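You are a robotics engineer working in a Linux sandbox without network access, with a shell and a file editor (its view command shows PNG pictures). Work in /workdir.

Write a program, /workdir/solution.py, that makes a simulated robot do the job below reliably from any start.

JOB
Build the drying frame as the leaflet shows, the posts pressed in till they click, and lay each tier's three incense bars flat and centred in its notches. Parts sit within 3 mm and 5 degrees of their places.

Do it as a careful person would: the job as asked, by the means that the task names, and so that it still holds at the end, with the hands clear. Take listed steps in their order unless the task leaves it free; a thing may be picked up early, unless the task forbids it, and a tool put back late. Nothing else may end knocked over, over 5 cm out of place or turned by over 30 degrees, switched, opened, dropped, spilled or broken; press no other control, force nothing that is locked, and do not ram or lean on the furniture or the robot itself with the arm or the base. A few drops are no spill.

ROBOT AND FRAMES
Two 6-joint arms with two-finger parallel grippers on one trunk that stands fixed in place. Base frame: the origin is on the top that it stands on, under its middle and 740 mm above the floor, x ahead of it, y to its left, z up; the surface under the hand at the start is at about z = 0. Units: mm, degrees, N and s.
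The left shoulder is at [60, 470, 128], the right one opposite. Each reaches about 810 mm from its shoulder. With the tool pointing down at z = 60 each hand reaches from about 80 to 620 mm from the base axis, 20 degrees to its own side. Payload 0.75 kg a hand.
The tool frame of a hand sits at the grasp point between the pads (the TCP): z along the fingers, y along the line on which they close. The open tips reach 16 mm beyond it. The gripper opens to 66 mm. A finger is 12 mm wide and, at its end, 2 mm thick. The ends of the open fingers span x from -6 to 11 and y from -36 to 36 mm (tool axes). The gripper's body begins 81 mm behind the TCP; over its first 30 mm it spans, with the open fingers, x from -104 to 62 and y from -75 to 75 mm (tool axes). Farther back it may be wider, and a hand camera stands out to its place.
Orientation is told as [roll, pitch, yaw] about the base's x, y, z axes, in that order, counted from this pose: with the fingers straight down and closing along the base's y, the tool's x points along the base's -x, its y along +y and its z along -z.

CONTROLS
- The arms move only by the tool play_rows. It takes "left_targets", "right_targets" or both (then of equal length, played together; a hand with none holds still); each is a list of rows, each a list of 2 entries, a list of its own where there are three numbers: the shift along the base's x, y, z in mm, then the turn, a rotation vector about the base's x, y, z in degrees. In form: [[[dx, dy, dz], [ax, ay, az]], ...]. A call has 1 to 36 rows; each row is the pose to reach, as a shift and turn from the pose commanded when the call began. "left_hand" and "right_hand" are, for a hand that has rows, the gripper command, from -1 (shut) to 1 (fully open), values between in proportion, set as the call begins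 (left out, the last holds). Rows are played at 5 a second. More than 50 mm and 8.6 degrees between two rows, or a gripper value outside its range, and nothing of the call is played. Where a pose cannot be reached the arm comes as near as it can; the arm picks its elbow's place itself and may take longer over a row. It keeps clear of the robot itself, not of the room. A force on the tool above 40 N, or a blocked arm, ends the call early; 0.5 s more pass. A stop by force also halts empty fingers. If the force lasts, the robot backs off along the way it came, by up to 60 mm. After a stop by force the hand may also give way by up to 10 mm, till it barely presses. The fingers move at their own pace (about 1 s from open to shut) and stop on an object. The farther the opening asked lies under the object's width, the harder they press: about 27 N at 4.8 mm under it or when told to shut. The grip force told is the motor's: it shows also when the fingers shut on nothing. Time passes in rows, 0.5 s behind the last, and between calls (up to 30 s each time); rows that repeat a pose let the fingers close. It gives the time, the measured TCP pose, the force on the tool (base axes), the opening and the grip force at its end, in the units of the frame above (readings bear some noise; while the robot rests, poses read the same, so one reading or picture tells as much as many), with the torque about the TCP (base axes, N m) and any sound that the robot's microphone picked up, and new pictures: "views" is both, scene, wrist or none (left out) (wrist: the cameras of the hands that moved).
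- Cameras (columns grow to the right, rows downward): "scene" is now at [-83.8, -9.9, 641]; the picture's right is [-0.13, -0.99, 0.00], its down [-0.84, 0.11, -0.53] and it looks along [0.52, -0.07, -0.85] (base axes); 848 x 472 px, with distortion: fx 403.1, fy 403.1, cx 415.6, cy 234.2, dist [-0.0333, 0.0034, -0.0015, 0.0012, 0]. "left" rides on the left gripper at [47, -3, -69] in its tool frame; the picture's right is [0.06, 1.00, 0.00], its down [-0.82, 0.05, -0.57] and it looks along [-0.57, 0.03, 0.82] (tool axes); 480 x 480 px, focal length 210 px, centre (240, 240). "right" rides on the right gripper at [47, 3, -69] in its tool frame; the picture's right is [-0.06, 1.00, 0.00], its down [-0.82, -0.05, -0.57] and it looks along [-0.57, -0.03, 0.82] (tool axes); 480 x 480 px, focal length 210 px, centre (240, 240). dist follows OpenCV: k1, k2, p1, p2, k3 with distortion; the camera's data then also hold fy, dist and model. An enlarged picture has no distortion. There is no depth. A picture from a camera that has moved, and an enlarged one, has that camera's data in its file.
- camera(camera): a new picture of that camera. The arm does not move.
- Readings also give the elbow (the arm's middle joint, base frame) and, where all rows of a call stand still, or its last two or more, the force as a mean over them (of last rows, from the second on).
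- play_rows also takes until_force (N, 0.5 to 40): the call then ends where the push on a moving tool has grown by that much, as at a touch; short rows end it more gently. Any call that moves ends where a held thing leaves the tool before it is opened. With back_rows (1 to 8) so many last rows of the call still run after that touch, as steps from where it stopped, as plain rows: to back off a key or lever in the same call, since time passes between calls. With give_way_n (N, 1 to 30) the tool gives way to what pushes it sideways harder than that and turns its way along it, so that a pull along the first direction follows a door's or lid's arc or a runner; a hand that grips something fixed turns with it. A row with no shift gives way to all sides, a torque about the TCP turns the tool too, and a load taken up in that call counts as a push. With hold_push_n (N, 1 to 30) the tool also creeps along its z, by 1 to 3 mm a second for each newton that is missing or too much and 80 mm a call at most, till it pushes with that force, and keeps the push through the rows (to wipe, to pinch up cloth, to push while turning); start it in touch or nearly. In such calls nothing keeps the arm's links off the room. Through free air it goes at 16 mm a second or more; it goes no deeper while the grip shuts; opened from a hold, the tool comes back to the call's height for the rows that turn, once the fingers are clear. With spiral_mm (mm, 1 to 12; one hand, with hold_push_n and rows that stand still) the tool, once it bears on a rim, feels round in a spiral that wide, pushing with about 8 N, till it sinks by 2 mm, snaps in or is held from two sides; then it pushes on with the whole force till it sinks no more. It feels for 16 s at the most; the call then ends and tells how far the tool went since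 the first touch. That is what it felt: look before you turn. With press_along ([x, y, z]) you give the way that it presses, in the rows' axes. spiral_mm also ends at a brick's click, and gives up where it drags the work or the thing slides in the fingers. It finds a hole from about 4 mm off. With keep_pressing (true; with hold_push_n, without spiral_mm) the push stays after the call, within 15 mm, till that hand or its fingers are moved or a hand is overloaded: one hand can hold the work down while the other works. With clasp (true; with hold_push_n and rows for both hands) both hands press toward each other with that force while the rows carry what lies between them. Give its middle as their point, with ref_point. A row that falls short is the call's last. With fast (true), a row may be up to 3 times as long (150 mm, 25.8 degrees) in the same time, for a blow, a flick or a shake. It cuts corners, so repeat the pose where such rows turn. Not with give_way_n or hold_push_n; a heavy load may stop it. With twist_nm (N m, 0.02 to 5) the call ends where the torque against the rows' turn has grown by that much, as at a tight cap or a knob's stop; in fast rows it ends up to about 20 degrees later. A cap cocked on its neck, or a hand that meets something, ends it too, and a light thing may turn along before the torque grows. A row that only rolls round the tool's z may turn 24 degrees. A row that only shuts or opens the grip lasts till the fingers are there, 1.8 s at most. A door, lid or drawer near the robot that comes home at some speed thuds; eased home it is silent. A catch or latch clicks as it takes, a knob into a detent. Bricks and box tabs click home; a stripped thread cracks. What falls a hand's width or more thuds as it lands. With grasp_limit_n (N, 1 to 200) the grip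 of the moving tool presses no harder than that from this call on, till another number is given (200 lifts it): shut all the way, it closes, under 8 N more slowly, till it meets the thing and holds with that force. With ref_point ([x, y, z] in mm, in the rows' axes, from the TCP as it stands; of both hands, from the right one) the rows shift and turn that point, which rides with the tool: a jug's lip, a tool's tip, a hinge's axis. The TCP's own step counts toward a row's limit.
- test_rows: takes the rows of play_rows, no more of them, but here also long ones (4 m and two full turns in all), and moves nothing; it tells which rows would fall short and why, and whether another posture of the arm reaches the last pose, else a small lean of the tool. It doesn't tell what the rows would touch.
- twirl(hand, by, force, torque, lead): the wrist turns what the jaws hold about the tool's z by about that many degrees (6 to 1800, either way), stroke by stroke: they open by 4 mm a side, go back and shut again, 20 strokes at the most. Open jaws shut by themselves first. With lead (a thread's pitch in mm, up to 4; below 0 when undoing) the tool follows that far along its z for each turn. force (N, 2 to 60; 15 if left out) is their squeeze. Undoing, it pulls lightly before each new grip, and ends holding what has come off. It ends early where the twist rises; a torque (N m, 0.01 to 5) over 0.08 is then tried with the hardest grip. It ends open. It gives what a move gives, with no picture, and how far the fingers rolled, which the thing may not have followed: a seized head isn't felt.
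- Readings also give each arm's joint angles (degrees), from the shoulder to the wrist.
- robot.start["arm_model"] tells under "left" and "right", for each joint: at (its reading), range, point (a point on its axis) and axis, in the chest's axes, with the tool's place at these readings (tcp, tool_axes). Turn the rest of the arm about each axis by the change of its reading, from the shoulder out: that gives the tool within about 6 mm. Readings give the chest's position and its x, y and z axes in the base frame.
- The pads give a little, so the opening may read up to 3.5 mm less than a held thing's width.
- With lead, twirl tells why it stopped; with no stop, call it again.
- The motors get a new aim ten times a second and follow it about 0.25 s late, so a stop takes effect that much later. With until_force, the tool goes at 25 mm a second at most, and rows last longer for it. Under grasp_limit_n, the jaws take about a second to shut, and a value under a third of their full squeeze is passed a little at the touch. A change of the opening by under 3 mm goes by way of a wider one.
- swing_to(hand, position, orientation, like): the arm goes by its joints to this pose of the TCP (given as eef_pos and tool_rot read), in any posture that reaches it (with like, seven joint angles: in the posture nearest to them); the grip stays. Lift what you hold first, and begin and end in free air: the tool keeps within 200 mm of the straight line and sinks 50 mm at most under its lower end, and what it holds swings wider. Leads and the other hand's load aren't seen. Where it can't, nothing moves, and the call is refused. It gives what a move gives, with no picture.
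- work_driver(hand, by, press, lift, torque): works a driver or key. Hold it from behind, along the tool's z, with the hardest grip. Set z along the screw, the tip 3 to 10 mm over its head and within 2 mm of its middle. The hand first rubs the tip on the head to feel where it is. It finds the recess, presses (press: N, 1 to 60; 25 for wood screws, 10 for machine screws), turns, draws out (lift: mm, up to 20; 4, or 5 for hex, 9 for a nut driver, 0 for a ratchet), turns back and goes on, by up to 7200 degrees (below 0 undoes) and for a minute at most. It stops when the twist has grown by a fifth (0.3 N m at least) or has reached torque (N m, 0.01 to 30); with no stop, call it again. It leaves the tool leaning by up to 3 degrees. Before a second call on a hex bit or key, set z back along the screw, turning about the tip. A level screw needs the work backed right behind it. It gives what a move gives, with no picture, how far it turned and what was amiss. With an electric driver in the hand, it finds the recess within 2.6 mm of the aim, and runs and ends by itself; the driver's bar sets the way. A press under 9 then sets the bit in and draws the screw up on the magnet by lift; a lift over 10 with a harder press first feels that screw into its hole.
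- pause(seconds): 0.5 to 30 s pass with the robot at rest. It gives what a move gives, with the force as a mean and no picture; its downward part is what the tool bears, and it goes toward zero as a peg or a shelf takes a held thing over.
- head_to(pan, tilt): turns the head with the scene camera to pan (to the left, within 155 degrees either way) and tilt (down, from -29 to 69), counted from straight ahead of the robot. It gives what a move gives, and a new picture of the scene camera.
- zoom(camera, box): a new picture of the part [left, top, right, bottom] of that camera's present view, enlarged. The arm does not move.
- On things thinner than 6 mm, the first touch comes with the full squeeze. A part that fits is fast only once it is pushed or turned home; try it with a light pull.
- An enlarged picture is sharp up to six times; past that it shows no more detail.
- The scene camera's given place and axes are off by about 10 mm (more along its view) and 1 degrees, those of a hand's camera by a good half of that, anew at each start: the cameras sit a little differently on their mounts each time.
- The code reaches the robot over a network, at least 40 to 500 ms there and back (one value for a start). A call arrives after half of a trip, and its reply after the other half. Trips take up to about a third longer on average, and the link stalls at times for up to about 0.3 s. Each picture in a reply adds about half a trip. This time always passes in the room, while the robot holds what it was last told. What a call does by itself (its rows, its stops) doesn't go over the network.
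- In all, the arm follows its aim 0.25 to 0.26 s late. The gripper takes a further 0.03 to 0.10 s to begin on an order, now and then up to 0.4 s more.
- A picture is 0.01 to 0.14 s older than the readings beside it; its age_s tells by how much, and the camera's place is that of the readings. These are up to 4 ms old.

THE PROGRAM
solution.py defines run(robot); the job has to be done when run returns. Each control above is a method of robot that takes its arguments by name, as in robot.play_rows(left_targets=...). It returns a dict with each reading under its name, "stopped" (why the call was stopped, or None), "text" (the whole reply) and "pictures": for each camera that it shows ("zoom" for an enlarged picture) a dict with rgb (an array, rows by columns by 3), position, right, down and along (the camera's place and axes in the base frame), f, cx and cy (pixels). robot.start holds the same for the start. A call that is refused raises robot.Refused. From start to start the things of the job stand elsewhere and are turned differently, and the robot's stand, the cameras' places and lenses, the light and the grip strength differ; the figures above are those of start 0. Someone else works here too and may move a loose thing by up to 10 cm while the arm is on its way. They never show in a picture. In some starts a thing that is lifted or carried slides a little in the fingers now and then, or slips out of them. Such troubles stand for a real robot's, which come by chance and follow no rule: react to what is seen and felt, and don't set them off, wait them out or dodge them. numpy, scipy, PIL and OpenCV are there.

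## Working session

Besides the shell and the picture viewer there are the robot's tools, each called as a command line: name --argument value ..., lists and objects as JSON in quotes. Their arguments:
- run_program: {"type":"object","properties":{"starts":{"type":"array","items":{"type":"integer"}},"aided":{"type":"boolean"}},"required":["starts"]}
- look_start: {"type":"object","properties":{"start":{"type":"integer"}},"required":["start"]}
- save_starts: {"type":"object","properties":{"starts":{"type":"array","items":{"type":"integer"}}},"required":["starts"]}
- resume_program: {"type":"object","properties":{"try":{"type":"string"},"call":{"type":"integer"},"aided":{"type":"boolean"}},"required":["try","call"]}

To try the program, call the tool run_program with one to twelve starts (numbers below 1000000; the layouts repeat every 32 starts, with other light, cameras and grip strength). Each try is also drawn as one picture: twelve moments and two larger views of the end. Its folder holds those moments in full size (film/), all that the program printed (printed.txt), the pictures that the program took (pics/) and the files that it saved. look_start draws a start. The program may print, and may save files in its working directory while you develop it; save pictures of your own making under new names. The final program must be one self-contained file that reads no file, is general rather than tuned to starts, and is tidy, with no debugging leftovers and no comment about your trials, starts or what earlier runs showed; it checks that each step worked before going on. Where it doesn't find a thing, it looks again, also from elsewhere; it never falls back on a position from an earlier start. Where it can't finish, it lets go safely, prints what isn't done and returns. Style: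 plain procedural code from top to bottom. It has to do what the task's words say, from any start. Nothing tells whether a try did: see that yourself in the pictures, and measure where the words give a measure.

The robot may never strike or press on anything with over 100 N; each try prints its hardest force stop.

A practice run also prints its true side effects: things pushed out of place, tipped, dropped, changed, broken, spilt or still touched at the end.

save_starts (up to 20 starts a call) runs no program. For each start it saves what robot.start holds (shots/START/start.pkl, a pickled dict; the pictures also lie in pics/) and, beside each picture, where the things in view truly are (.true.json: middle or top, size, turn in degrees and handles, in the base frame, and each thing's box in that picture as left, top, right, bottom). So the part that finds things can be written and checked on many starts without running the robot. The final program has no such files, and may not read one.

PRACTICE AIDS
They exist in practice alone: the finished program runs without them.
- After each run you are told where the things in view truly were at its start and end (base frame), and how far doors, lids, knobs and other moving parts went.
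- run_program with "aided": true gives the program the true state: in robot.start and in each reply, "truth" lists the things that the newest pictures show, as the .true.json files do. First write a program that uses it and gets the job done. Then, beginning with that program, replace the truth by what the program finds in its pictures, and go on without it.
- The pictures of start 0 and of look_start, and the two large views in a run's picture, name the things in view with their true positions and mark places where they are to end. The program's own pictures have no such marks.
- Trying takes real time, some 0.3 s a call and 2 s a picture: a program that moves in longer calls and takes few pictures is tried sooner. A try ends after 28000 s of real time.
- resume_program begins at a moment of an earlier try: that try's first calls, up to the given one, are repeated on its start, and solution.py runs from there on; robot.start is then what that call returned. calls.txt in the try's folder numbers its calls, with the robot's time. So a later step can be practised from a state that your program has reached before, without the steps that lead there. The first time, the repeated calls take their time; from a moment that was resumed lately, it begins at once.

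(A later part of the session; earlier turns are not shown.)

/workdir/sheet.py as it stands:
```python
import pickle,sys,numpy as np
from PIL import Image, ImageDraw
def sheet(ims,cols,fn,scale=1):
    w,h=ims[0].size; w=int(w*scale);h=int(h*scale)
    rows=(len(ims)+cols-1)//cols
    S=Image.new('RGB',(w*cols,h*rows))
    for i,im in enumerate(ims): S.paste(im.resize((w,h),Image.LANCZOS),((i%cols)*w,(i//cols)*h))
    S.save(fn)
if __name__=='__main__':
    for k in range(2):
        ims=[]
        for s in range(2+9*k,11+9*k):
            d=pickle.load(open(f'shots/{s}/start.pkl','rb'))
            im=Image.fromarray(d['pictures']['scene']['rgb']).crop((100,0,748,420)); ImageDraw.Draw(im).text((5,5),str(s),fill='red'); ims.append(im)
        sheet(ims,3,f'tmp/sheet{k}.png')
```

run_program --starts '[0]'

```text
start 0: the program ran to its end; ended at 28 s after 19 calls; force stops 0; side effects: none; picture: runs/004_start0/film.png
truly, at the start (base frame, mm): drying frame base middle [423.0, -32.0, 12.0], turned -84.0 degrees; notched rail middle [643.0, 349.0, 14.0], turned 27.0 degrees; notched rail middle [448.0, -185.0, 14.0], turned 9.0 degrees; fresh pine bar middle [224.0, 165.0, 6.0], turned -75.0 degrees; fresh pine bar middle [154.0, 282.0, 6.0], turned -93.0 degrees; fresh pine bar middle [289.0, 158.0, 6.0], turned -100.0 degrees; notched rail middle [401.0, 122.0, 14.0], turned -10.0 degrees; notched rail middle [391.0, -238.0, 14.0], turned 1.0 degrees; fresh rose bar middle [158.0, -51.0, 6.0], turned -79.0 degrees; fresh rose bar middle [81.0, -190.0, 6.0], turned -23.0 degrees; fresh rose bar middle [242.0, -60.0, 6.0], turned -75.0 degrees; notched rail middle [467.0, 212.0, 14.0], turned -1.0 degrees; notched rail middle [409.0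, -308.0, 14.0], turned 0.0 degrees; fresh sandalwood bar middle [550.0, -397.0, 6.0], turned 5.0 degrees; fresh sandalwood bar middle [255.0, -287.0, 6.0], turned -89.0 degrees; fresh sandalwood bar middle [287.0, -245.0, 6.0], turned -90.0 degrees
truly, at the end (base frame, mm): drying frame base middle [423.0, -32.0, 12.0], turned -84.0 degrees; notched rail middle [448.0, -185.0, 14.0], turned 9.0 degrees; fresh pine bar middle [224.0, 165.0, 6.0], turned -75.0 degrees; fresh pine bar middle [154.0, 282.0, 6.0], turned -93.0 degrees; fresh pine bar middle [289.0, 158.0, 6.0], turned -100.0 degrees; notched rail middle [401.0, 122.0, 14.0], turned -10.0 degrees; notched rail middle [391.0, -238.0, 14.0], turned 1.0 degrees; fresh rose bar middle [158.0, -51.0, 6.0], turned -79.0 degrees; fresh rose bar middle [81.0, -190.0, 6.0], turned -23.0 degrees; fresh rose bar middle [242.0, -60.0, 6.0], turned -75.0 degrees; notched rail middle [467.0, 212.0, 14.0], turned -1.0 degrees; notched rail middle [409.0, -308.0, 14.0], turned 0.0 degrees; fresh sandalwood bar middle [550.0, -397.0, 6.0], turned 5.0 degrees; fresh sandalwood bar middle [255.0, -287.0, 6.0], turned -89.0 degrees; fresh sandalwood bar middle [287.0, -245.0, 6.0], turned -90.0 degrees; dowel post middle [268.0, 296.0, 63.0], turned -89.0 degrees
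goto left [270, 400, 280] [0, 0, 0] -> [271.7, 397.1, 284.0] [-0.4, -0.1, 0.2] [1.9, -1.4, 0.7] None
goto right [250, -340, 280] [0, 0, 0] -> [252.6, -338.2, 286.8] [0.6, -0.3, -0.2] [1.5, 0.8, 2.1] None
goto right [400, -238, 90] [0, 0, 0] -> [391.8, -242.1, 85.9] [-0.2, 0.7, 0.1] [-2.5, -0.3, -0.1] None
goto right [400, -238, 90] [0, 0, -90] -> [402.5, -240.2, 90.0] [-0.5, -1.9, -90.0] [-2.0, -1.6, -0.4] None
goto right [420, -32, 110] [0, 0, 0] -> [423.4, -29.2, 105.3] [0.0, 1.6, -0.3] [2.3, 1.6, 0.1] None
goto right [250, -340, 280] [0, 0, 0] -> [250.9, -336.1, 288.8] [0.8, -0.4, 0.5] [1.4, 0.6, 0.7] None
goto left [330, 300, 170] [0, 0, 0] -> [330.3, 304.5, 172.0] [-0.5, -0.5, 0.2] [0.3, -0.3, 1.5] None
goto left [330, 300, 170] [0, 0, 90] -> [326.9, 301.6, 166.8] [1.0, -1.0, 89.6] [-2.1, 1.5, -0.3] None
goto left [330, 200, 170] [0, 0, 90] -> [329.8, 200.2, 169.3] [0.1, -0.4, 90.1] [-0.7, 1.4, -1.1] None
```

```bash
cd /workdir; ls runs/004_start0 runs/004_start0/pics | grep -v json | tr '\n' ' '; python3 -c "
from sheet import *
import glob
f=sorted(glob.glob('runs/004_start0/pics/*zoom.png'))
sheet([Image.open(x) for x in f[:6]],2,'tmp/a.png')
f2=[x for x in sorted(glob.glob('runs/004_start0/pics/*.png')) if Image.open(x).size[0]==Image.open(x).size[1]]
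print(f2, [Image.open(x).size for x in f2])
sheet([Image.open(x) for x in f2[4:]],4,'tmp/b.png')
"
```

```text
runs/004_start0: calls.txt film film.png log.pkl pics printed.txt solution.py  runs/004_start0/pics: 000_left.png 000_right.png 000_scene.png 002_scene.png 003_zoom.png 004_zoom.png 005_zoom.png 006_zoom.png 007_zoom.png 008_zoom.png 009_zoom.png 010_right.png 011_zoom.png 012_zoom.png 014_right.png 015_zoom.png 016_right.png 019_left.png 019_scene.png 020_left.png 020_scene.png 021_left.png 021_scene.png ['runs/004_start0/pics/000_left.png', 'runs/004_start0/pics/000_right.png', 'runs/004_start0/pics/010_right.png', 'runs/004_start0/pics/011_zoom.png', 'runs/004_start0/pics/012_zoom.png', 'runs/004_start0/pics/014_right.png', 'runs/004_start0/pics/015_zoom.png', 'runs/004_start0/pics/016_right.png', 'runs/004_start0/pics/019_left.png', 'runs/004_start0/pics/020_left.png', 'runs/004_start0/pics/021_left.png'] [(480, 480), (480, 480), (480, 480), (480, 480), (480, 480), (480, 480), (480, 480), (480, 480), (480, 480), (480, 480), (480, 480)]
```

View /workdir/tmp/a.png

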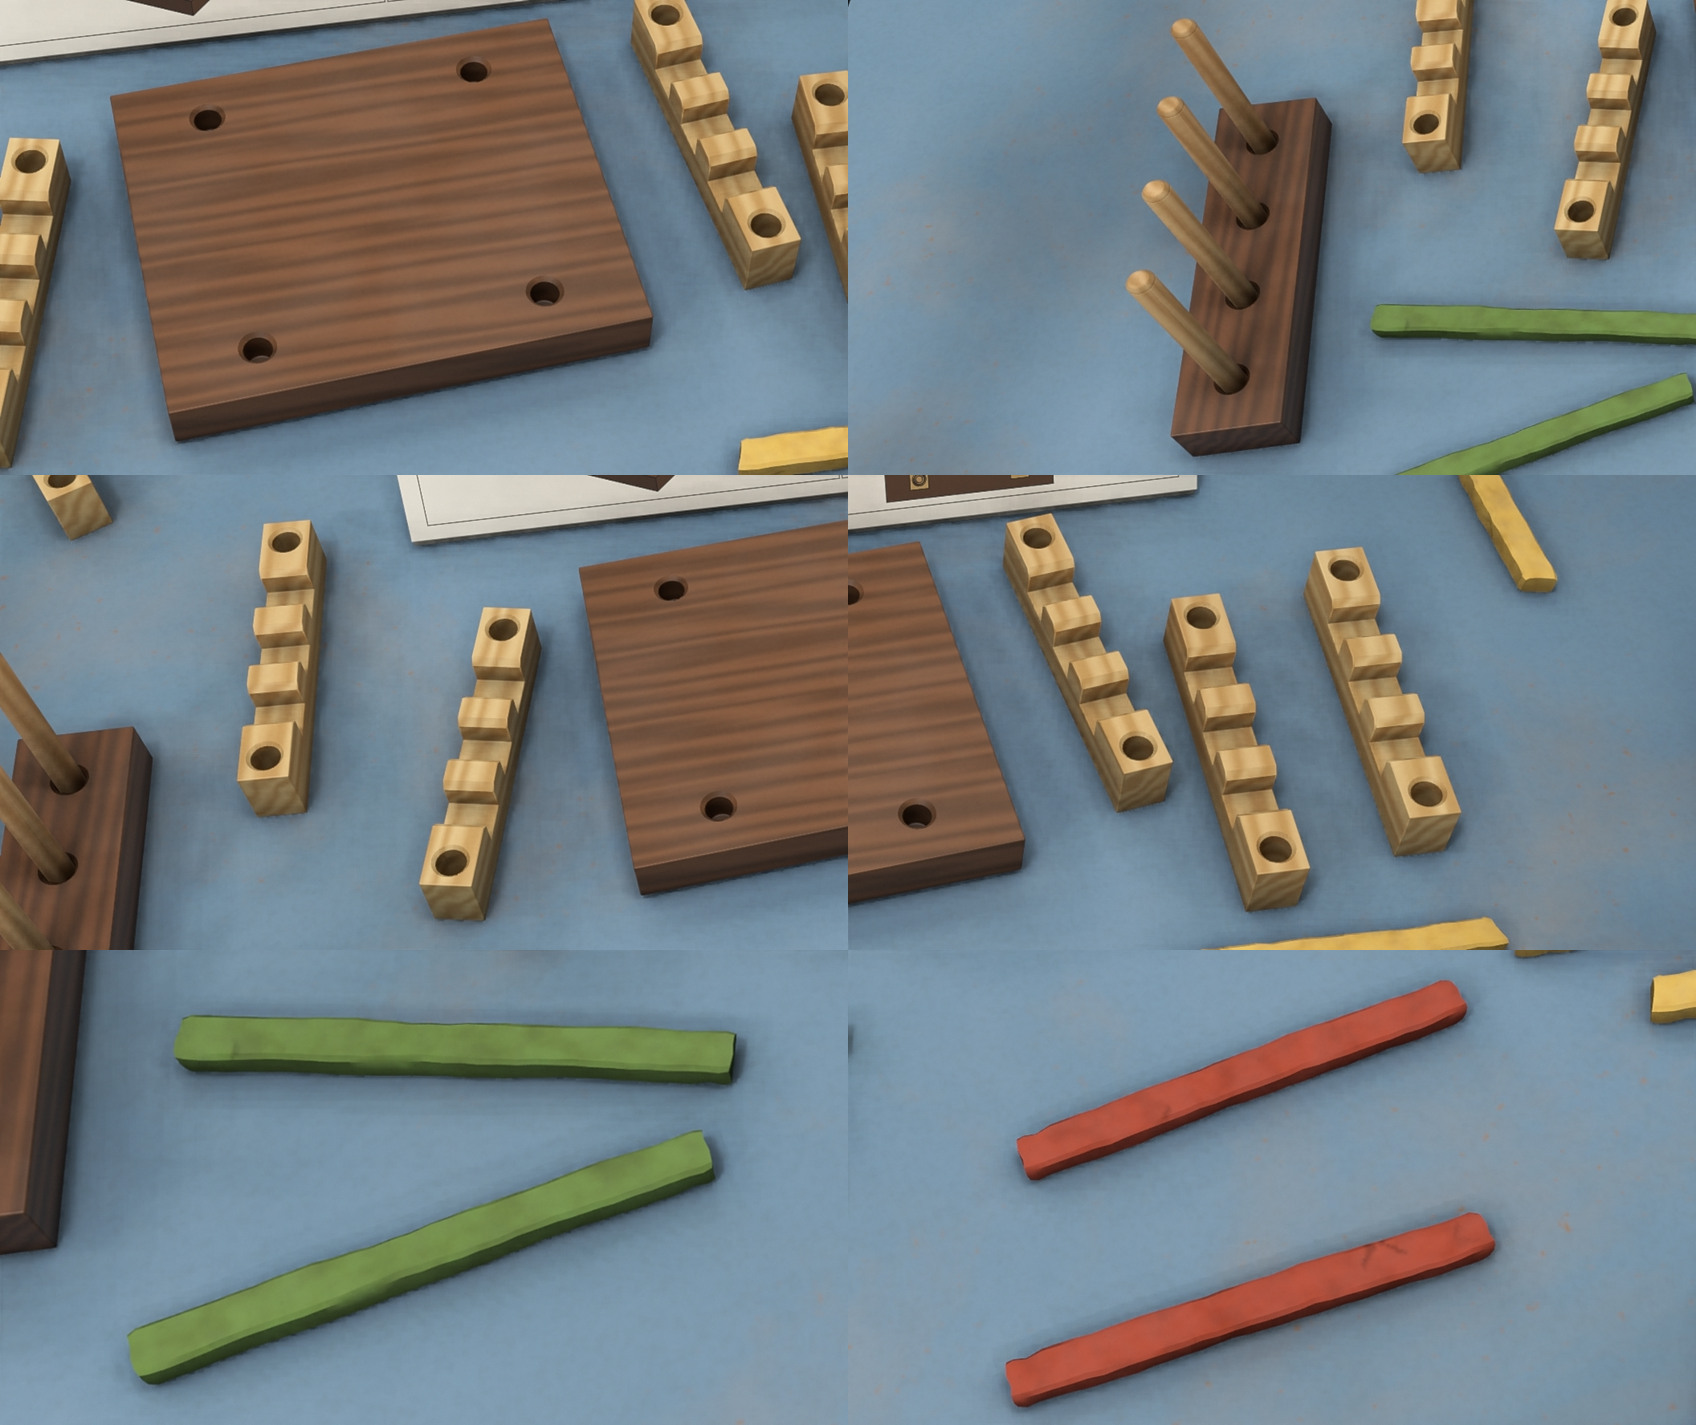

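View /workdir/tmp/b.png

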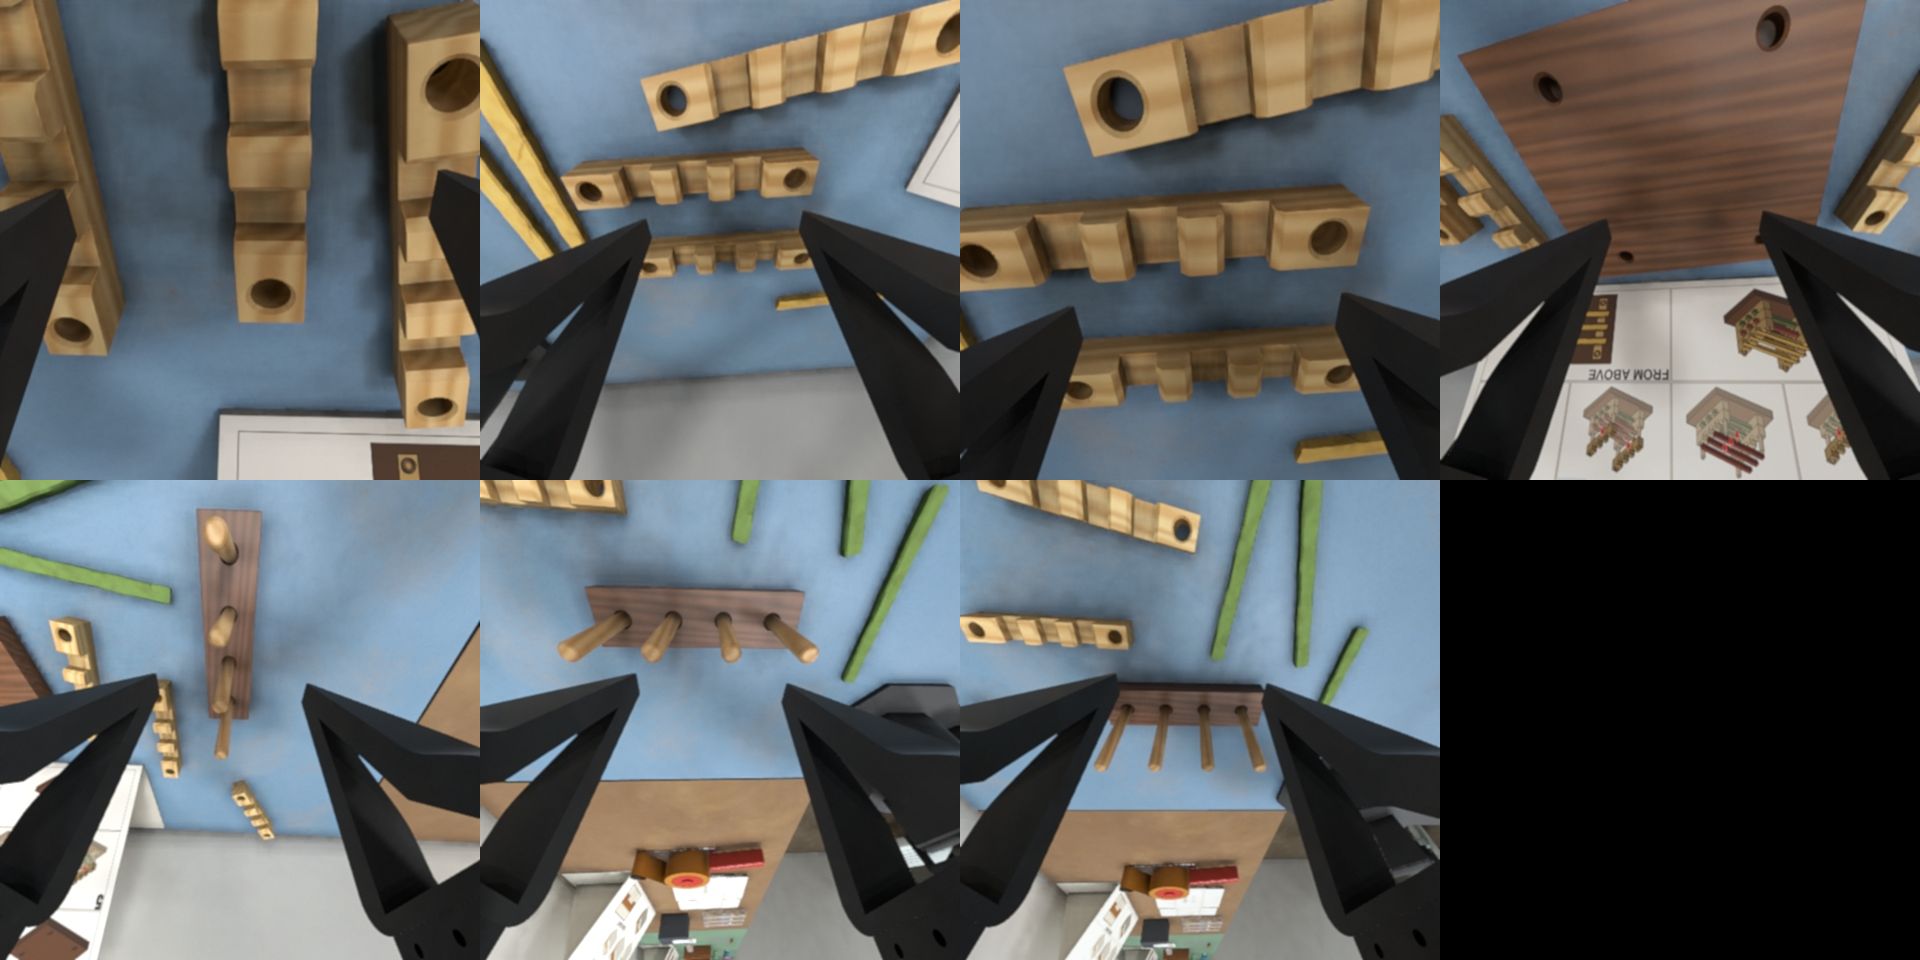

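```bash
cd /workdir; python3 - <<'E'
import json,glob,collections,numpy as np,pickle
names=collections.defaultdict(list)
for s in range(20):
    seen={}
    for c in ('scene','left','right'):
        for t in json.load(open(f'shots/{s}/pics/000_{c}.true.json'))['things']:
            seen[(t['name'],tuple(t['centre']))]=t
    for t in seen.values(): names[t['name']].append((s,t))
    d=pickle.load(open(f'shots/{s}/start.pkl','rb'))
    p=d['pictures']
    b=[t for t in seen.values() if 'base' in t['name']][0]
    print(s,len(seen),b['centre'],b['yaw'],b['size'],'| cam',p['scene']['position'],p['scene']['f'],p['left']['f'],p['right']['f'],p['left'].get('dist'),d['head pan, tilt'],d['chest position'],d['left_eef_pos'],d['right_eef_pos'])
for n,l in names.items():
    c=np.array([t['centre'] for s,t in l]); print(n,len(l),c.min(0),c.max(0),set(tuple(t['size']) for s,t in l))
    if 'post' in n: print([(s,t['centre'],t['tilt'],t['foot_top_z']) for s,t in l])
import matplotlib
E
```

```text
0 16 [423.0, -32.0, 12.0] -84.0 [200.0, 172.0, 24.0] | cam [-83.8  -9.9 641. ] 403.1 209.6 209.6 None [-7.3, 58.1] [0.1, 0.2, 128.0] [361.6, 208.5, 215.2] [336.8, -98.4, 213.9]
1 16 [421.0, -43.0, 12.0] -80.0 [200.0, 172.0, 24.0] | cam [-86.6  -9.5 638.3] 338.1 209.6 209.6 None [-7.3, 60.2] [0.0, 0.0, 128.0] [322.6, 144.1, 215.0] [331.7, -116.8, 215.1]
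2 16 [408.0, -14.0, 12.0] -91.0 [200.0, 172.0, 24.0] | cam [-93.4  -5.5 632.1] 381.0 209.6 209.6 None [-4.7, 65.2] [0.1, 0.1, 127.9] [360.7, 210.5, 215.5] [334.9, -107.4, 214.5]
3 16 [421.0, -38.0, 12.0] -98.0 [200.0, 172.0, 24.0] | cam [-85.8 -16.9 640.3] 383.7 209.6 209.6 None [-12.7, 58.6] [0.0, -0.1, 128.1] [302.9, 183.9, 293.6] [336.9, -100.1, 214.6]
4 16 [416.0, -33.0, 12.0] -87.0 [200.0, 172.0, 24.0] | cam [-8.810e+01  4.000e-01  6.364e+02] 423.9 209.6 209.6 None [0.4, 61.7] [0.1, -0.0, 128.0] [312.7, 165.1, 277.6] [321.2, -144.3, 215.7]
5 16 [420.0, -52.0, 12.0] -86.0 [200.0, 172.0, 24.0] | cam [-86.8  -2.2 637.6] 365.6 209.6 209.6 None [-1.7, 60.7] [0.1, -0.1, 127.9] [321.1, 149.4, 274.8] [314.9, -158.9, 216.4]
6 16 [420.0, -48.0, 12.0] -81.0 [200.0, 172.0, 24.0] | cam [-82.6   7.4 642. ] 353.0 209.6 209.6 None [5.4, 57.4] [-0.0, -0.1, 128.1] [372.6, 187.9, 215.4] [323.5, -138.6, 242.2]
7 16 [379.0, -57.0, 12.0] -88.0 [200.0, 172.0, 24.0] | cam [-89.7   4.7 635.1] 378.2 209.6 209.6 None [3.9, 62.7] [0.2, -0.0, 128.2] [329.1, 128.1, 215.2] [332.5, -115.5, 214.9]
8 16 [411.0, -45.0, 12.0] -90.0 [200.0, 172.0, 24.0] | cam [-77.4   6.5 647.7] 310.3 209.6 209.6 None [4.5, 53.2] [-0.0, -0.1, 128.0] [337.3, 101.5, 214.9] [375.4, -180.2, 215.2]
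9 16 [422.0, -42.0, 12.0] -83.0 [200.0, 172.0, 24.0] | cam [-80.6 -16.5 645.7] 323.9 209.6 209.6 None [-11.7, 54.7] [0.1, 0.0, 128.1] [341.5, 86.9, 214.1] [280.2, -216.9, 324.6]
10 16 [407.0, -24.0, 12.0] -93.0 [200.0, 172.0, 24.0] | cam [-85.9  16.4 640.1] 359.2 209.6 209.6 None [12.4, 58.8] [-0.0, -0.2, 127.9] [329.4, 129.1, 252.4] [325.6, -134.5, 247.7]
11 16 [428.0, -35.0, 12.0] -94.0 [200.0, 172.0, 24.0] | cam [-78.8 -12.6 646.9] 355.9 209.6 209.6 None [-8.8, 53.8] [-0.0, -0.0, 128.2] [372.1, 188.9, 215.3] [328.0, -127.9, 245.3]
12 16 [403.0, -34.0, 12.0] -88.0 [200.0, 172.0, 24.0] | cam [-8.640e+01  4.000e-01  6.379e+02] 376.6 209.6 209.6 None [0.3, 60.4] [0.0, 0.0, 127.9] [324.7, 138.3, 214.8] [364.2, -202.2, 215.9]
13 16 [432.0, -72.0, 12.0] -90.0 [200.0, 172.0, 24.0] | cam [-76.4  13.4 649.9] 337.7 209.6 209.6 None [9.1, 51.8] [0.0, 0.1, 128.0] [317.9, 153.6, 216.3] [361.1, -208.9, 217.0]
14 16 [409.0, -76.0, 12.0] -91.0 [200.0, 172.0, 24.0] | cam [-77.9  -1.7 646.8] 314.2 209.6 209.6 None [-1.1, 53.9] [-0.0, 0.1, 127.9] [333.1, 116.9, 258.1] [319.3, -149.6, 267.5]
15 16 [362.0, -10.0, 12.0] -86.0 [200.0, 172.0, 24.0] | cam [-96.9  10.6 630. ] 310.8 209.6 209.6 None [9.6, 67.0] [0.0, -0.2, 128.0] [323.3, 265.4, 245.5] [348.5, -42.6, 213.5]
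16 16 [320.0, -50.0, 12.0] -93.0 [200.0, 172.0, 24.0] | cam [-95.1  10.3 631.3] 380.4 209.6 209.6 None [9.0, 65.9] [-0.0, -0.1, 127.9] [324.4, 139.1, 215.1] [374.3, -183.3, 215.6]
17 16 [379.0, 2.0, 12.0] -88.0 [200.0, 172.0, 24.0] | cam [-9.100e+01  2.000e-01  6.338e+02] 315.9 209.6 209.6 None [0.2, 63.7] [0.0, 0.1, 128.1] [317.4, 155.7, 269.8] [343.9, -73.3, 214.2]
18 16 [413.0, -27.0, 12.0] -87.0 [200.0, 172.0, 24.0] | cam [-87.6  -2.8 636.9] 316.7 209.6 209.6 None [-2.2, 61.3] [0.1, -0.1, 128.0] [323.0, 142.3, 215.1] [361.2, -208.4, 215.9]
19 16 [257.0, -2.0, 12.0] -87.0 [200.0, 172.0, 24.0] | cam [-99.   -6.9 628.1] 325.6 209.6 209.6 None [-6.5, 68.8] [-0.0, 0.1, 127.9] [318.1, 272.7, 291.9] [347.8, -52.1, 213.5]
drying frame base 20 [257. -76.  12.] [432.   2.  12.] {(200.0, 172.0, 24.0)}
notched rail 120 [ -67. -409.   14.] [643. 451.  14.] {(148.0, 22.0, 28.0)}
fresh pine bar 60 [-16.  32.   6.] [431. 430.   6.] {(165.0, 15.0, 11.0)}
fresh rose bar 60 [ -71. -285.    6.] [302. 247.   6.] {(165.0, 15.0, 11.0)}
fresh sandalwood bar 60 [  -4. -400.    6.] [550. -47.   6.] {(165.0, 15.0, 11.0)}Traceback (most recent call last):
  File "<stdin>", line 16, in <module>
ModuleNotFoundError: No module named 'matplotlib'
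```

```bash
cd /workdir; python3 - <<'E'
import json,glob,collections,numpy as np,pickle,cv2
S=np.full((1000,1200,3),255,np.uint8)
col={'drying':(60,60,120),'notched':(0,0,0),'pine':(0,160,0),'rose':(0,0,220),'sandal':(0,190,230)}
P=lambda x,y:(int(600-y),int(800-x))
for s in range(20):
    seen={}
    for c in ('scene','left','right'):
        for t in json.load(open(f'shots/{s}/pics/000_{c}.true.json'))['things']:
            seen[(t['name'],tuple(t['centre']))]=t
    for t in seen.values():
        c=[v for k,v in col.items() if k in t['name']][0]
        a=np.radians(t['yaw']);d=np.array([np.cos(a),np.sin(a)])*t['size'][0]/2;p=np.array(t['centre'][:2])
        cv2.line(S,P(*(p-d)),P(*(p+d)),c,1,cv2.LINE_AA); cv2.putText(S,str(s),P(*p),0,0.4,c,1,cv2.LINE_AA)
for y in (470,-470):
    cv2.circle(S,P(60,y),100,(150,150,150),2)
    for r in (200,600,700): cv2.circle(S,P(60,y),r,(200,200,200),1)
cv2.circle(S,P(0,0),50,(150,150,150),2)
cv2.imwrite('tmp/a.png',S)
E
python3 -c "import cv2,scipy,numpy,PIL;print(cv2.__version__,scipy.__version__,numpy.__version__)"; pip list 2>/dev/null
```

```text
4.12.0 1.16.1 2.3.5
```

View /workdir/tmp/a.png

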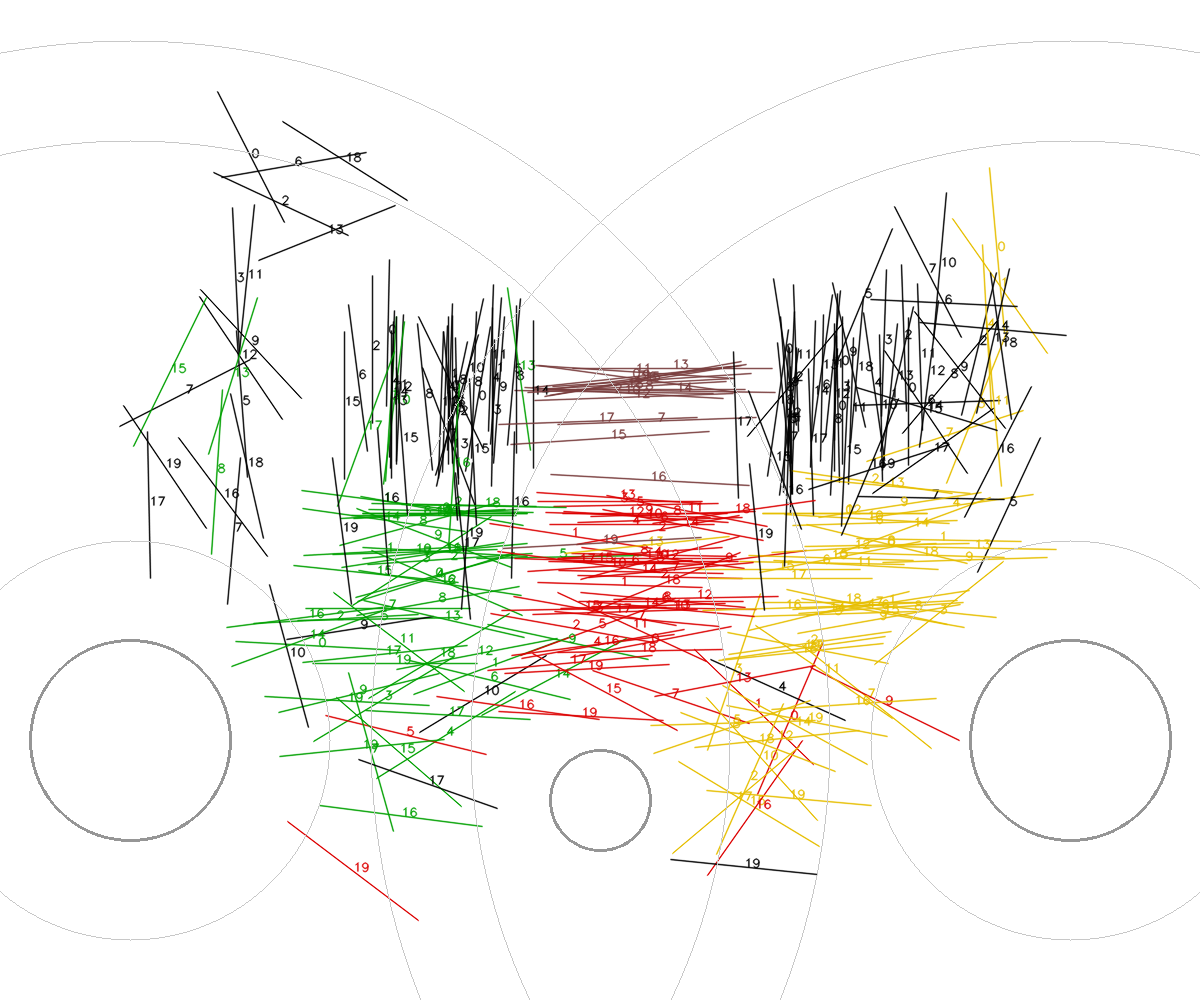

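View /workdir/tmp/sheet1.png

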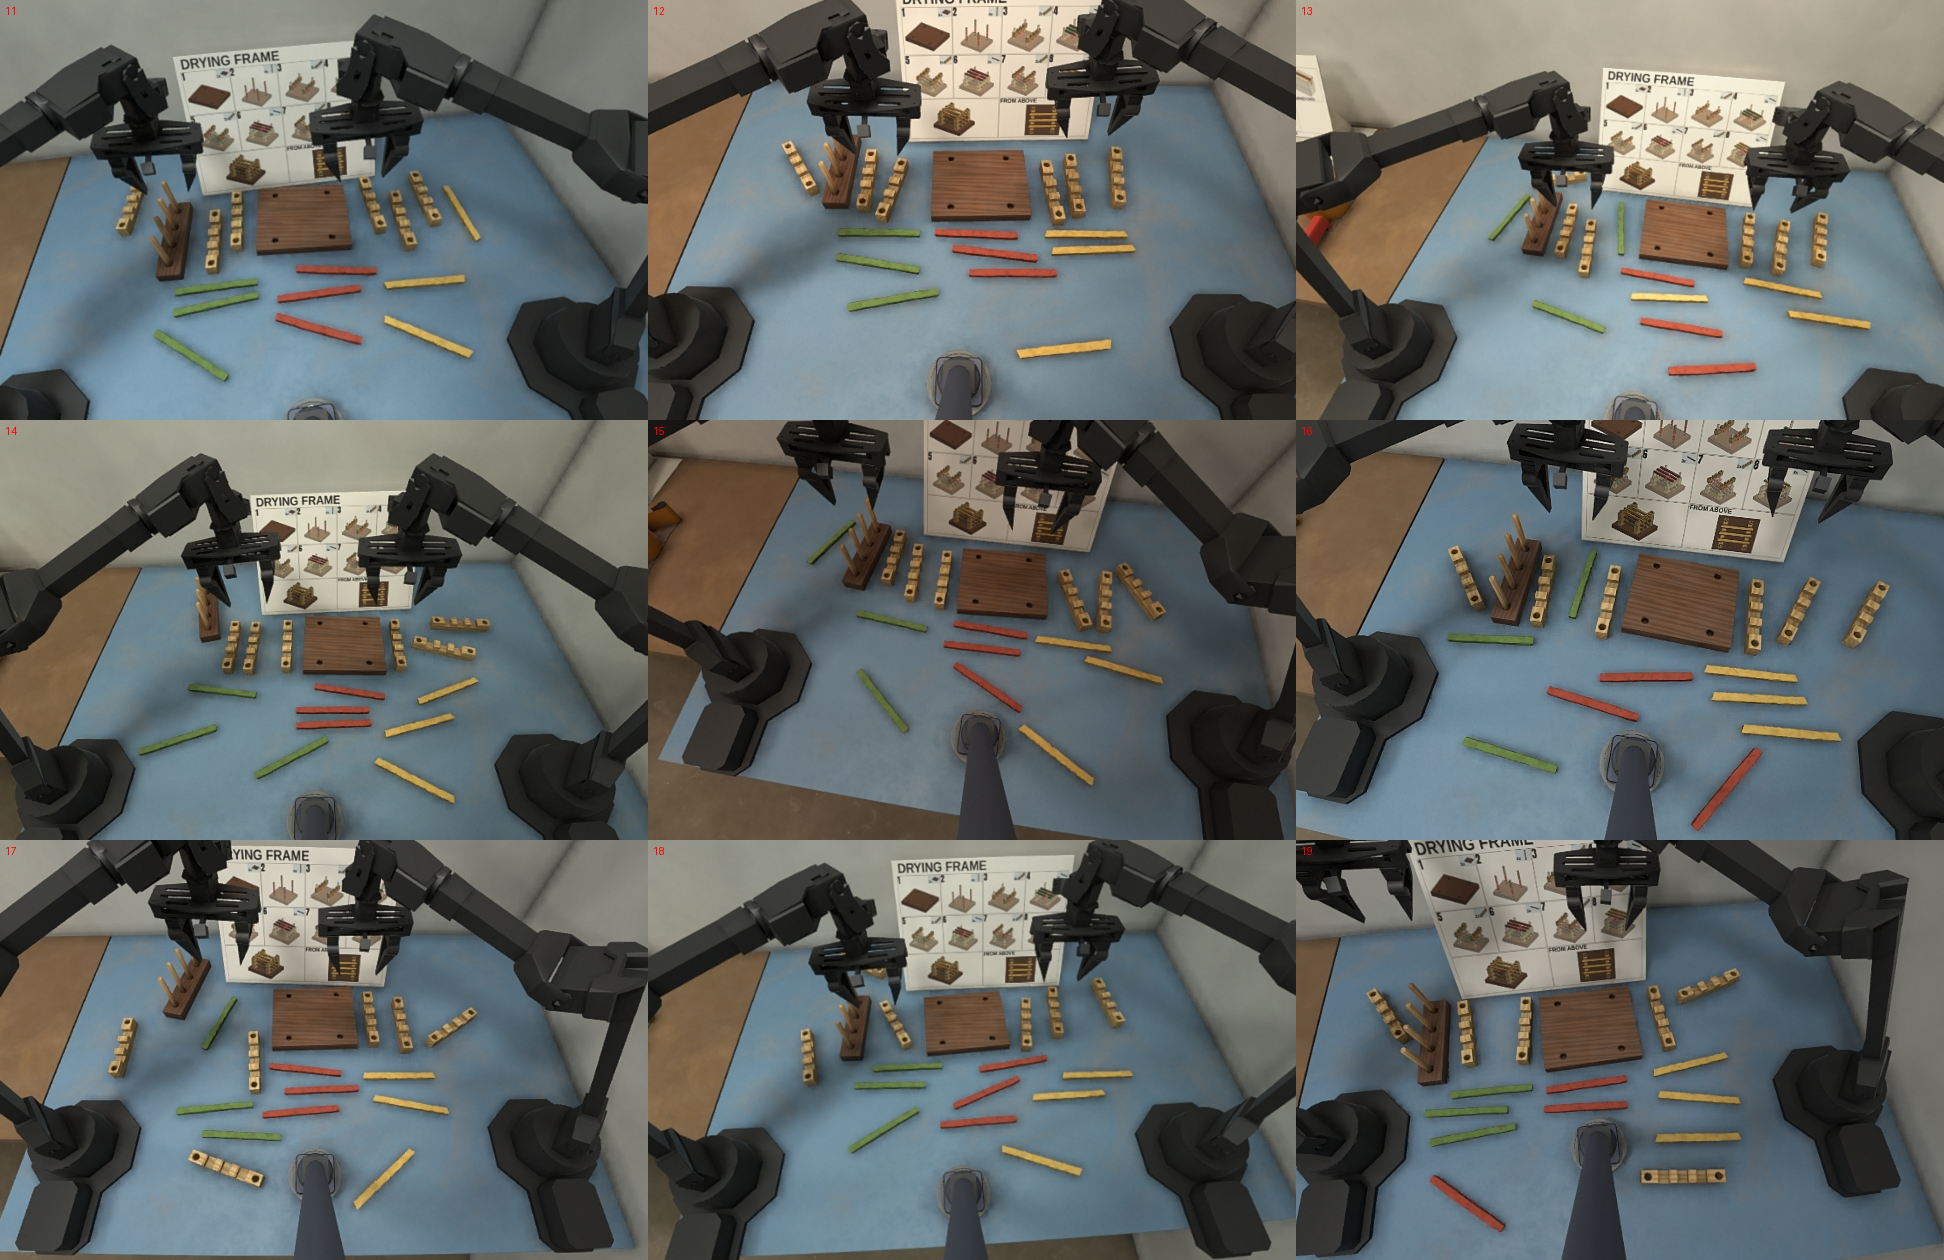

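```bash
cd /workdir; cat > geo0.py <<'E'
import numpy as np, cv2, pickle
from scipy.optimize import least_squares
from scipy.spatial.transform import Rotation as Rot
def camT(p):
    T=np.eye(4); R=np.array([p['right'],p['down'],p['along']]).T
    u,_,v=np.linalg.svd(R); T[:3,:3]=u@v; T[:3,3]=p['position']; return T
def se3(v):
    T=np.eye(4); T[:3,:3]=Rot.from_rotvec(np.radians(v[3:])).as_matrix(); T[:3,3]=v[:3]; return T
def planar(x,y,a,z=0): return se3(np.array([x,y,z,0,0,a],float))
def tf(T,P): return np.asarray(P)@T[:3,:3].T+T[:3,3]
def proj(p,Tc,P):
    Q=(np.asarray(P)-Tc[:3,3])@Tc[:3,:3]
    return Q[...,:2]/Q[...,2:]*p['f']+[p['cx']-.5,p['cy']-.5]
def back(p,Tc,uv,z):
    uv=np.atleast_2d(uv)
    d=np.c_[(uv-[p['cx']-.5,p['cy']-.5])/p['f'],np.ones(len(uv))]@Tc[:3,:3].T
    return Tc[:3,3]+d*((z-Tc[2,3])/d[:,2:])
E
python3 - <<'E'
from geo0 import *
np.set_printoptions(precision=1,suppress=True)
L=pickle.load(open('runs/004_start0/log.pkl','rb'))
p=L[1][1]['pictures']['zoom']; print({k:v for k,v in p.items() if k!='rgb'})
Tc=camT(p); B=planar(423,-32,6)
C=np.array([[86,100,24],[86,-100,24],[-86,-100,24],[-86,100,24],[-86,100,0],[-86,-100,0]])
uv=np.array([(110,96),(549,18),(652,317),(168,412),(176,441),(650,345)])
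r=least_squares(lambda v:np.r_[(proj(p,Tc@se3(v),tf(B,C))-uv).ravel(),v[:3]/10,v[3:]],np.zeros(6)); print(r.x,r.fun)
Tc=Tc@se3(r.x)
print(tf(np.linalg.inv(B),back(p,Tc,[(207,117),(473,69),(545,291),(257,348),(238,350),(276,346),(244,350),(271,347)],24)))
p=L[2][1]['pictures']['zoom']
for z in (20,24,28,30): print(z,back(p,Tc,[(1171-848,435),(1283-848,422),(1316-848,98),(1231-848,378),(1242-848,294),(1252-848,214),(1261-848,139)],z))
print(back(p,Tc,[(1193-848,456),(1299-848,443),(1332-848,123)],0))
for z in (110,115,120,125): print(z,back(p,Tc,[(1139-848,281),(1154-848,190),(1170-848,106),(1183-848,27)],z))
p=L[3][1]['pictures']['zoom']
print(back(p,Tc,np.array([(483,607),(530,610),(419,884),(473,886),(503,629),(451,861)])-[0,475],28))
# rectified views
def rect(p,Tc,T,z,xr,yr,s=8):
    X,Y=np.meshgrid(np.arange(*xr,1/s),np.arange(*yr,1/s))
    uv=proj(p,Tc,tf(T,np.stack([X,Y,X*0+z],-1))).astype(np.float32)
    return cv2.remap(p['rgb'],uv[...,0],uv[...,1],cv2.INTER_CUBIC)
E
```

```text
{'position': array([-83.8,  -9.8, 641. ]), 'right': array([-0.1, -1. ,  0. ]), 'down': array([-0.8,  0.1, -0.5]), 'along': array([ 0.5, -0.1, -0.8]), 'f': 1910.8, 'cx': 474.8, 'cy': 447.5, 'age_s': 0.048}
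[  7.1   5.8 -22.3   0.2  -0.4   0.2] [ 1.  -0.7 -1.1 -0.7  1.1 -2.6 -0.2 -1.3  0.3  2.  -1.   3.3  0.7  0.6
 -2.2  0.2 -0.4  0.2]
[[ 63.3  60.6  24. ]
 [ 63.2 -59.6  24. ]
 [-64.  -60.1  24. ]
 [-64.4  60.4  24. ]
 [-63.5  68.   24. ]
 [-65.2  52.7  24. ]
 [-64.1  65.7  24. ]
 [-65.2  54.8  24. ]]
20 [[241.4 322.4  20. ]
 [241.3 271.5  20. ]
 [433.  276.   20. ]
 [268.  298.6  20. ]
 [314.5 299.5  20. ]
 [361.9 300.5  20. ]
 [409.3 301.8  20. ]]
24 [[239.2 320.2  24. ]
 [239.2 269.7  24. ]
 [429.7 274.1  24. ]
 [265.7 296.7  24. ]
 [311.9 297.5  24. ]
 [359.  298.5  24. ]
 [406.1 299.8  24. ]]
28 [[237.1 318.1  28. ]
 [237.  267.9  28. ]
 [426.3 272.3  28. ]
 [263.4 294.7  28. ]
 [309.3 295.5  28. ]
 [356.1 296.6  28. ]
 [402.9 297.8  28. ]]
30 [[236.  317.1  30. ]
 [236.  267.   30. ]
 [424.6 271.4  30. ]
 [262.2 293.7  30. ]
 [308.  294.5  30. ]
 [354.6 295.6  30. ]
 [401.3 296.8  30. ]]
[[239.6 320.9   0. ]
 [239.9 271.6   0. ]
 [431.2 274.7   0. ]]
110 [[268.  299.3 110. ]
 [315.1 300.5 110. ]
 [361.7 300.6 110. ]
 [409.  301.8 110. ]]
115 [[264.7 296.4 115. ]
 [311.3 297.6 115. ]
 [357.5 297.8 115. ]
 [404.4 298.9 115. ]]
120 [[261.3 293.5 120. ]
 [307.5 294.7 120. ]
 [353.3 294.9 120. ]
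 [399.7 296.  120. ]]
125 [[257.9 290.7 125. ]
 [303.7 291.8 125. ]
 [349.  292.  125. ]
 [395.  293.1 125. ]]
[[475.7 120.4  28. ]
 [470.9  99.   28. ]
 [327.2 146.4  28. ]
 [323.3 124.2  28. ]
 [461.2 111.3  28. ]
 [337.  133.4  28. ]]
```

```bash
cd /workdir; cat > kin0.py <<'E'
from geo0 import *
R0=np.diag([-1.,1,-1])
def toolR(rpy): return Rot.from_euler('xyz',rpy,degrees=True).as_matrix()@R0
def readT(r,h):
    T=np.eye(4);T[:3,:3]=toolR(r[h+'_tool_rot']);T[:3,3]=r[h+'_eef_pos'];return T
J6=[0,1,3,4,5,6]
class Kin:
    def __init__(s,start,h):
        m=start['arm_model'][h]
        s.at=np.array(m['at'])[J6]; s.rng=np.array(m['range'])[J6]
        s.pt=np.array(m['point'])[J6]+[0,0,128]; s.ax=np.array(m['axis'])[J6]; s.ax/=np.linalg.norm(s.ax,axis=1)[:,None]
        s.T0=np.eye(4); u,_,v=np.linalg.svd(np.array(m['tool_axes']).T); s.T0[:3,:3]=u@v; s.T0[:3,3]=np.array(m['tcp'])+[0,0,128]
    def chain(s,q):
        Rs=Rot.from_rotvec(s.ax*np.radians(q-s.at)[:,None]).as_matrix()
        G=np.eye(4);P=[];A=[]
        for j in range(6):
            P.append(tf(G,s.pt[j]));A.append(G[:3,:3]@s.ax[j])
            E=np.eye(4);E[:3,:3]=Rs[j];E[:3,3]=s.pt[j]-Rs[j]@s.pt[j];G=G@E
        return G@s.T0,np.array(P),np.array(A)
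    def fk(s,q): return s.chain(q)[0]
    def ik(s,T,q,n=30):
        q=np.array(q,float)
        for i in range(n):
            C,P,A=s.chain(q)
            e=np.r_[T[:3,3]-C[:3,3],200*Rot.from_matrix(T[:3,:3]@C[:3,:3].T).as_rotvec()]
            if np.abs(e).max()<1e-3:break
            J=np.c_[np.cross(A,C[:3,3]-P),200*A].T
            d=np.degrees(np.linalg.solve(J.T@J+np.eye(6)*4,J.T@e))
            q+=d/max(1,np.abs(d).max()/20)
        return q,np.linalg.norm(e)
E
python3 - <<'E'
from kin0 import *
np.set_printoptions(precision=2,suppress=True,linewidth=150)
st=pickle.load(open('shots/0/start.pkl','rb'))
L=pickle.load(open('runs/004_start0/log.pkl','rb'))
for h in('left','right'):
    K=Kin(st,h)
    for tag,r,last in L:
        if tag=='z':continue
        q=np.array(r[h+'_joint angles'])[J6]; T=readT(r,h); F=K.fk(q)
        print(h,q,F[:3,3]-T[:3,3],Rot.from_matrix(F[:3,:3]@T[:3,:3].T).as_rotvec(degrees=True),K.ik(T,q)[0]-q)
        if h in r['pictures']: print('   mount',(np.linalg.inv(T)@camT(r['pictures'][h]))[:3].T.ravel())
print(L[-1][1]['text'])
# leaflet
from PIL import Image
import json
Tc=None
for n,uv in ((6,[(297,917-475)]),(7,[(1394-848,856-475)])):
    p=json.load(open(f'runs/003_start0/pics/00{n}_zoom.json')); print(back(p,camT(p),uv,0))
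for n,uv in ((4,[(241,299)]),(5,[(1382-848,254)])):
    p=json.load(open(f'runs/003_start0/pics/00{n}_zoom.json'))
    for z in (180,200,220,240,260): print(back(p,camT(p),uv,z))
E
```

```text
left [ 18.7 -24.8 103.6   0.4 101.   18.8] [ 0.08 -0.07  0.28] [-0.03  0.   -0.02] [ 0.02 -0.02  0.07 -0.03 -0.04  0.03]
left [ 18.7 -24.8 103.7   0.4 101.   18.8] [ 0.25 -0.19  0.16] [-0.   -0.   -0.02] [-0.03 -0.06  0.08  0.   -0.01 -0.  ]
left [ 18.7 -24.9 103.8   0.4 101.1  18.8] [-0.47 -0.11  0.14] [ 0.03 -0.01 -0.02] [-0.1   0.07 -0.03  0.03 -0.05 -0.07]
left [ 18.6 -24.9 103.8   0.4 101.1  18.8] [-0.15  0.16  0.24] [ 0.03 -0.01  0.08] [-0.    0.03  0.03  0.03 -0.05 -0.08]
left [ 31.3  -7.3 109.1   0.2  77.6  31.4] [0.07 0.38 0.07] [ 0.03  0.05 -0.  ] [ 0.07 -0.01  0.03 -0.01 -0.08  0.07]
   mount [  0.06   1.     0.    -0.82   0.05  -0.57  -0.57   0.03   0.82  46.52  -2.53 -67.79]
left [ 32.5  -6.  108.8  -0.3  78.6 122. ] [-0.18 -0.14 -0.35] [ 0.04  0.04 -0.12] [-0.05 -0.04 -0.03  0.01  0.01  0.07]
   mount [  0.06   1.    -0.    -0.82   0.05  -0.57  -0.57   0.03   0.82  47.1   -3.26 -67.7 ]
left [ 45.1   5.3  94.7  -0.2  80.3 135.2] [-0.03  0.26  0.09] [ 0.01 -0.02  0.02] [ 0.01  0.05 -0.04  0.02  0.   -0.01]
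   mount [  0.06   1.    -0.    -0.82   0.05  -0.57  -0.57   0.03   0.82  47.13  -3.4  -68.04]
right [ 34.1 -23.1 101.7   0.4 100.8  34.3] [-0.18  0.03  0.16] [ 0.07 -0.03  0.03] [ 0.    0.06 -0.01 -0.04  0.02  0.02]
right [34.4 13.9 99.6  0.2 67.3 34.1] [-0.18 -0.17 -0.22] [-0.09  0.01  0.07] [-0.03 -0.01 -0.03  0.08 -0.02  0.01]
   mount [ -0.06   1.     0.    -0.82  -0.05  -0.57  -0.57  -0.04   0.82  47.03   4.14 -67.95]
right [ 34.4  15.8  95.9  -1.3  69.7 124.9] [ 0.53 -0.2   0.01] [ 0.07 -0.05 -0.07] [ 0.08 -0.01  0.02 -0.03  0.07  0.02]
   mount [ -0.06   1.     0.    -0.82  -0.05  -0.58  -0.57  -0.04   0.82  48.28   2.81 -67.87]
right [ 50.   54.9  24.8   1.3 101.3  50.6] [ 0.61 -0.29  0.56] [ 0.05 -0.03 -0.1 ] [ 0.07 -0.06  0.22 -0.01 -0.11 -0.04]
   mount [ -0.06   1.     0.    -0.82  -0.05  -0.57  -0.57  -0.04   0.82  47.05   4.16 -68.21]
right [ 34.6 -23.2 101.4   0.4 101.1  34.1] [ 0.37 -0.13  0.11] [ 0.02 -0.11 -0.07] [ 0.04  0.02  0.    0.05  0.08 -0.02]
right [ 34.6 -23.2 101.5   0.4 101.1  34.1] [ 0.37  0.03 -0.11] [-0.03 -0.03  0.03] [ 0.01 -0.05  0.02  0.05  0.04  0.05]
right [ 34.6 -23.3 101.6   0.4 101.1  34.1] [ 0.04 -0.07 -0.02] [-0.03 -0.03  0.03] [-0.02  0.   -0.01  0.05  0.01  0.02]
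time_s: 27.8
left_eef_pos: [329.8, 200.2, 169.3]
left_tool_rot: [0.1, -0.4, 90.1]
left_force: [-0.7, 1.4, -1.1]
left_mean force: [-1.64, 1.79, -0.69]
left_wrist_torque: [-0.01, 0.03, -0.02]
left_width: 65.7
left_finger_force: 0.0
left_joint angles: [45.1, 5.3, 0.0, 94.7, -0.2, 80.3, 135.2]
left_elbow: [121.5, 407.3, 421.8]
right_eef_pos: [250.1, -337.2, 288.3]
right_tool_rot: [0.7, -0.3, 0.5]
right_force: [0.2, 1.2, 1.7]
right_mean force: [0.52, 1.02, 1.24]
right_wrist_torque: [0.04, -0.02, 0.0]
right_width: 66.0
right_finger_force: 0.1
right_joint angles: [34.6, -23.3, 0.0, 101.6, 0.4, 101.1, 34.1]
right_elbow: [6.7, -508.7, 428.5]
left joints allow a turn about the tool's z of: [310.0, -40.0]
chest position: [0.1, 0.2, 128.0]
chest axes: [[1.0, 0.0, 0.0], [0.0, 1.0, 0.0], [0.0, 0.0, 1.0]]
head pan, tilt: [-7.3, 58.1]
[[552.5  154.81   0.  ]]
[[ 563.84 -260.92    0.  ]]
[[844.44 190.85 180.  ]]
[[807.27 182.69 200.  ]]
[[770.1  174.53 220.  ]]
[[732.94 166.37 240.  ]]
[[695.77 158.22 260.  ]]
[[ 860.64 -303.73  180.  ]]
[[ 822.81 -291.64  200.  ]]
[[ 784.98 -279.56  220.  ]]
[[ 747.16 -267.48  240.  ]]
[[ 709.33 -255.4   260.  ]]
```

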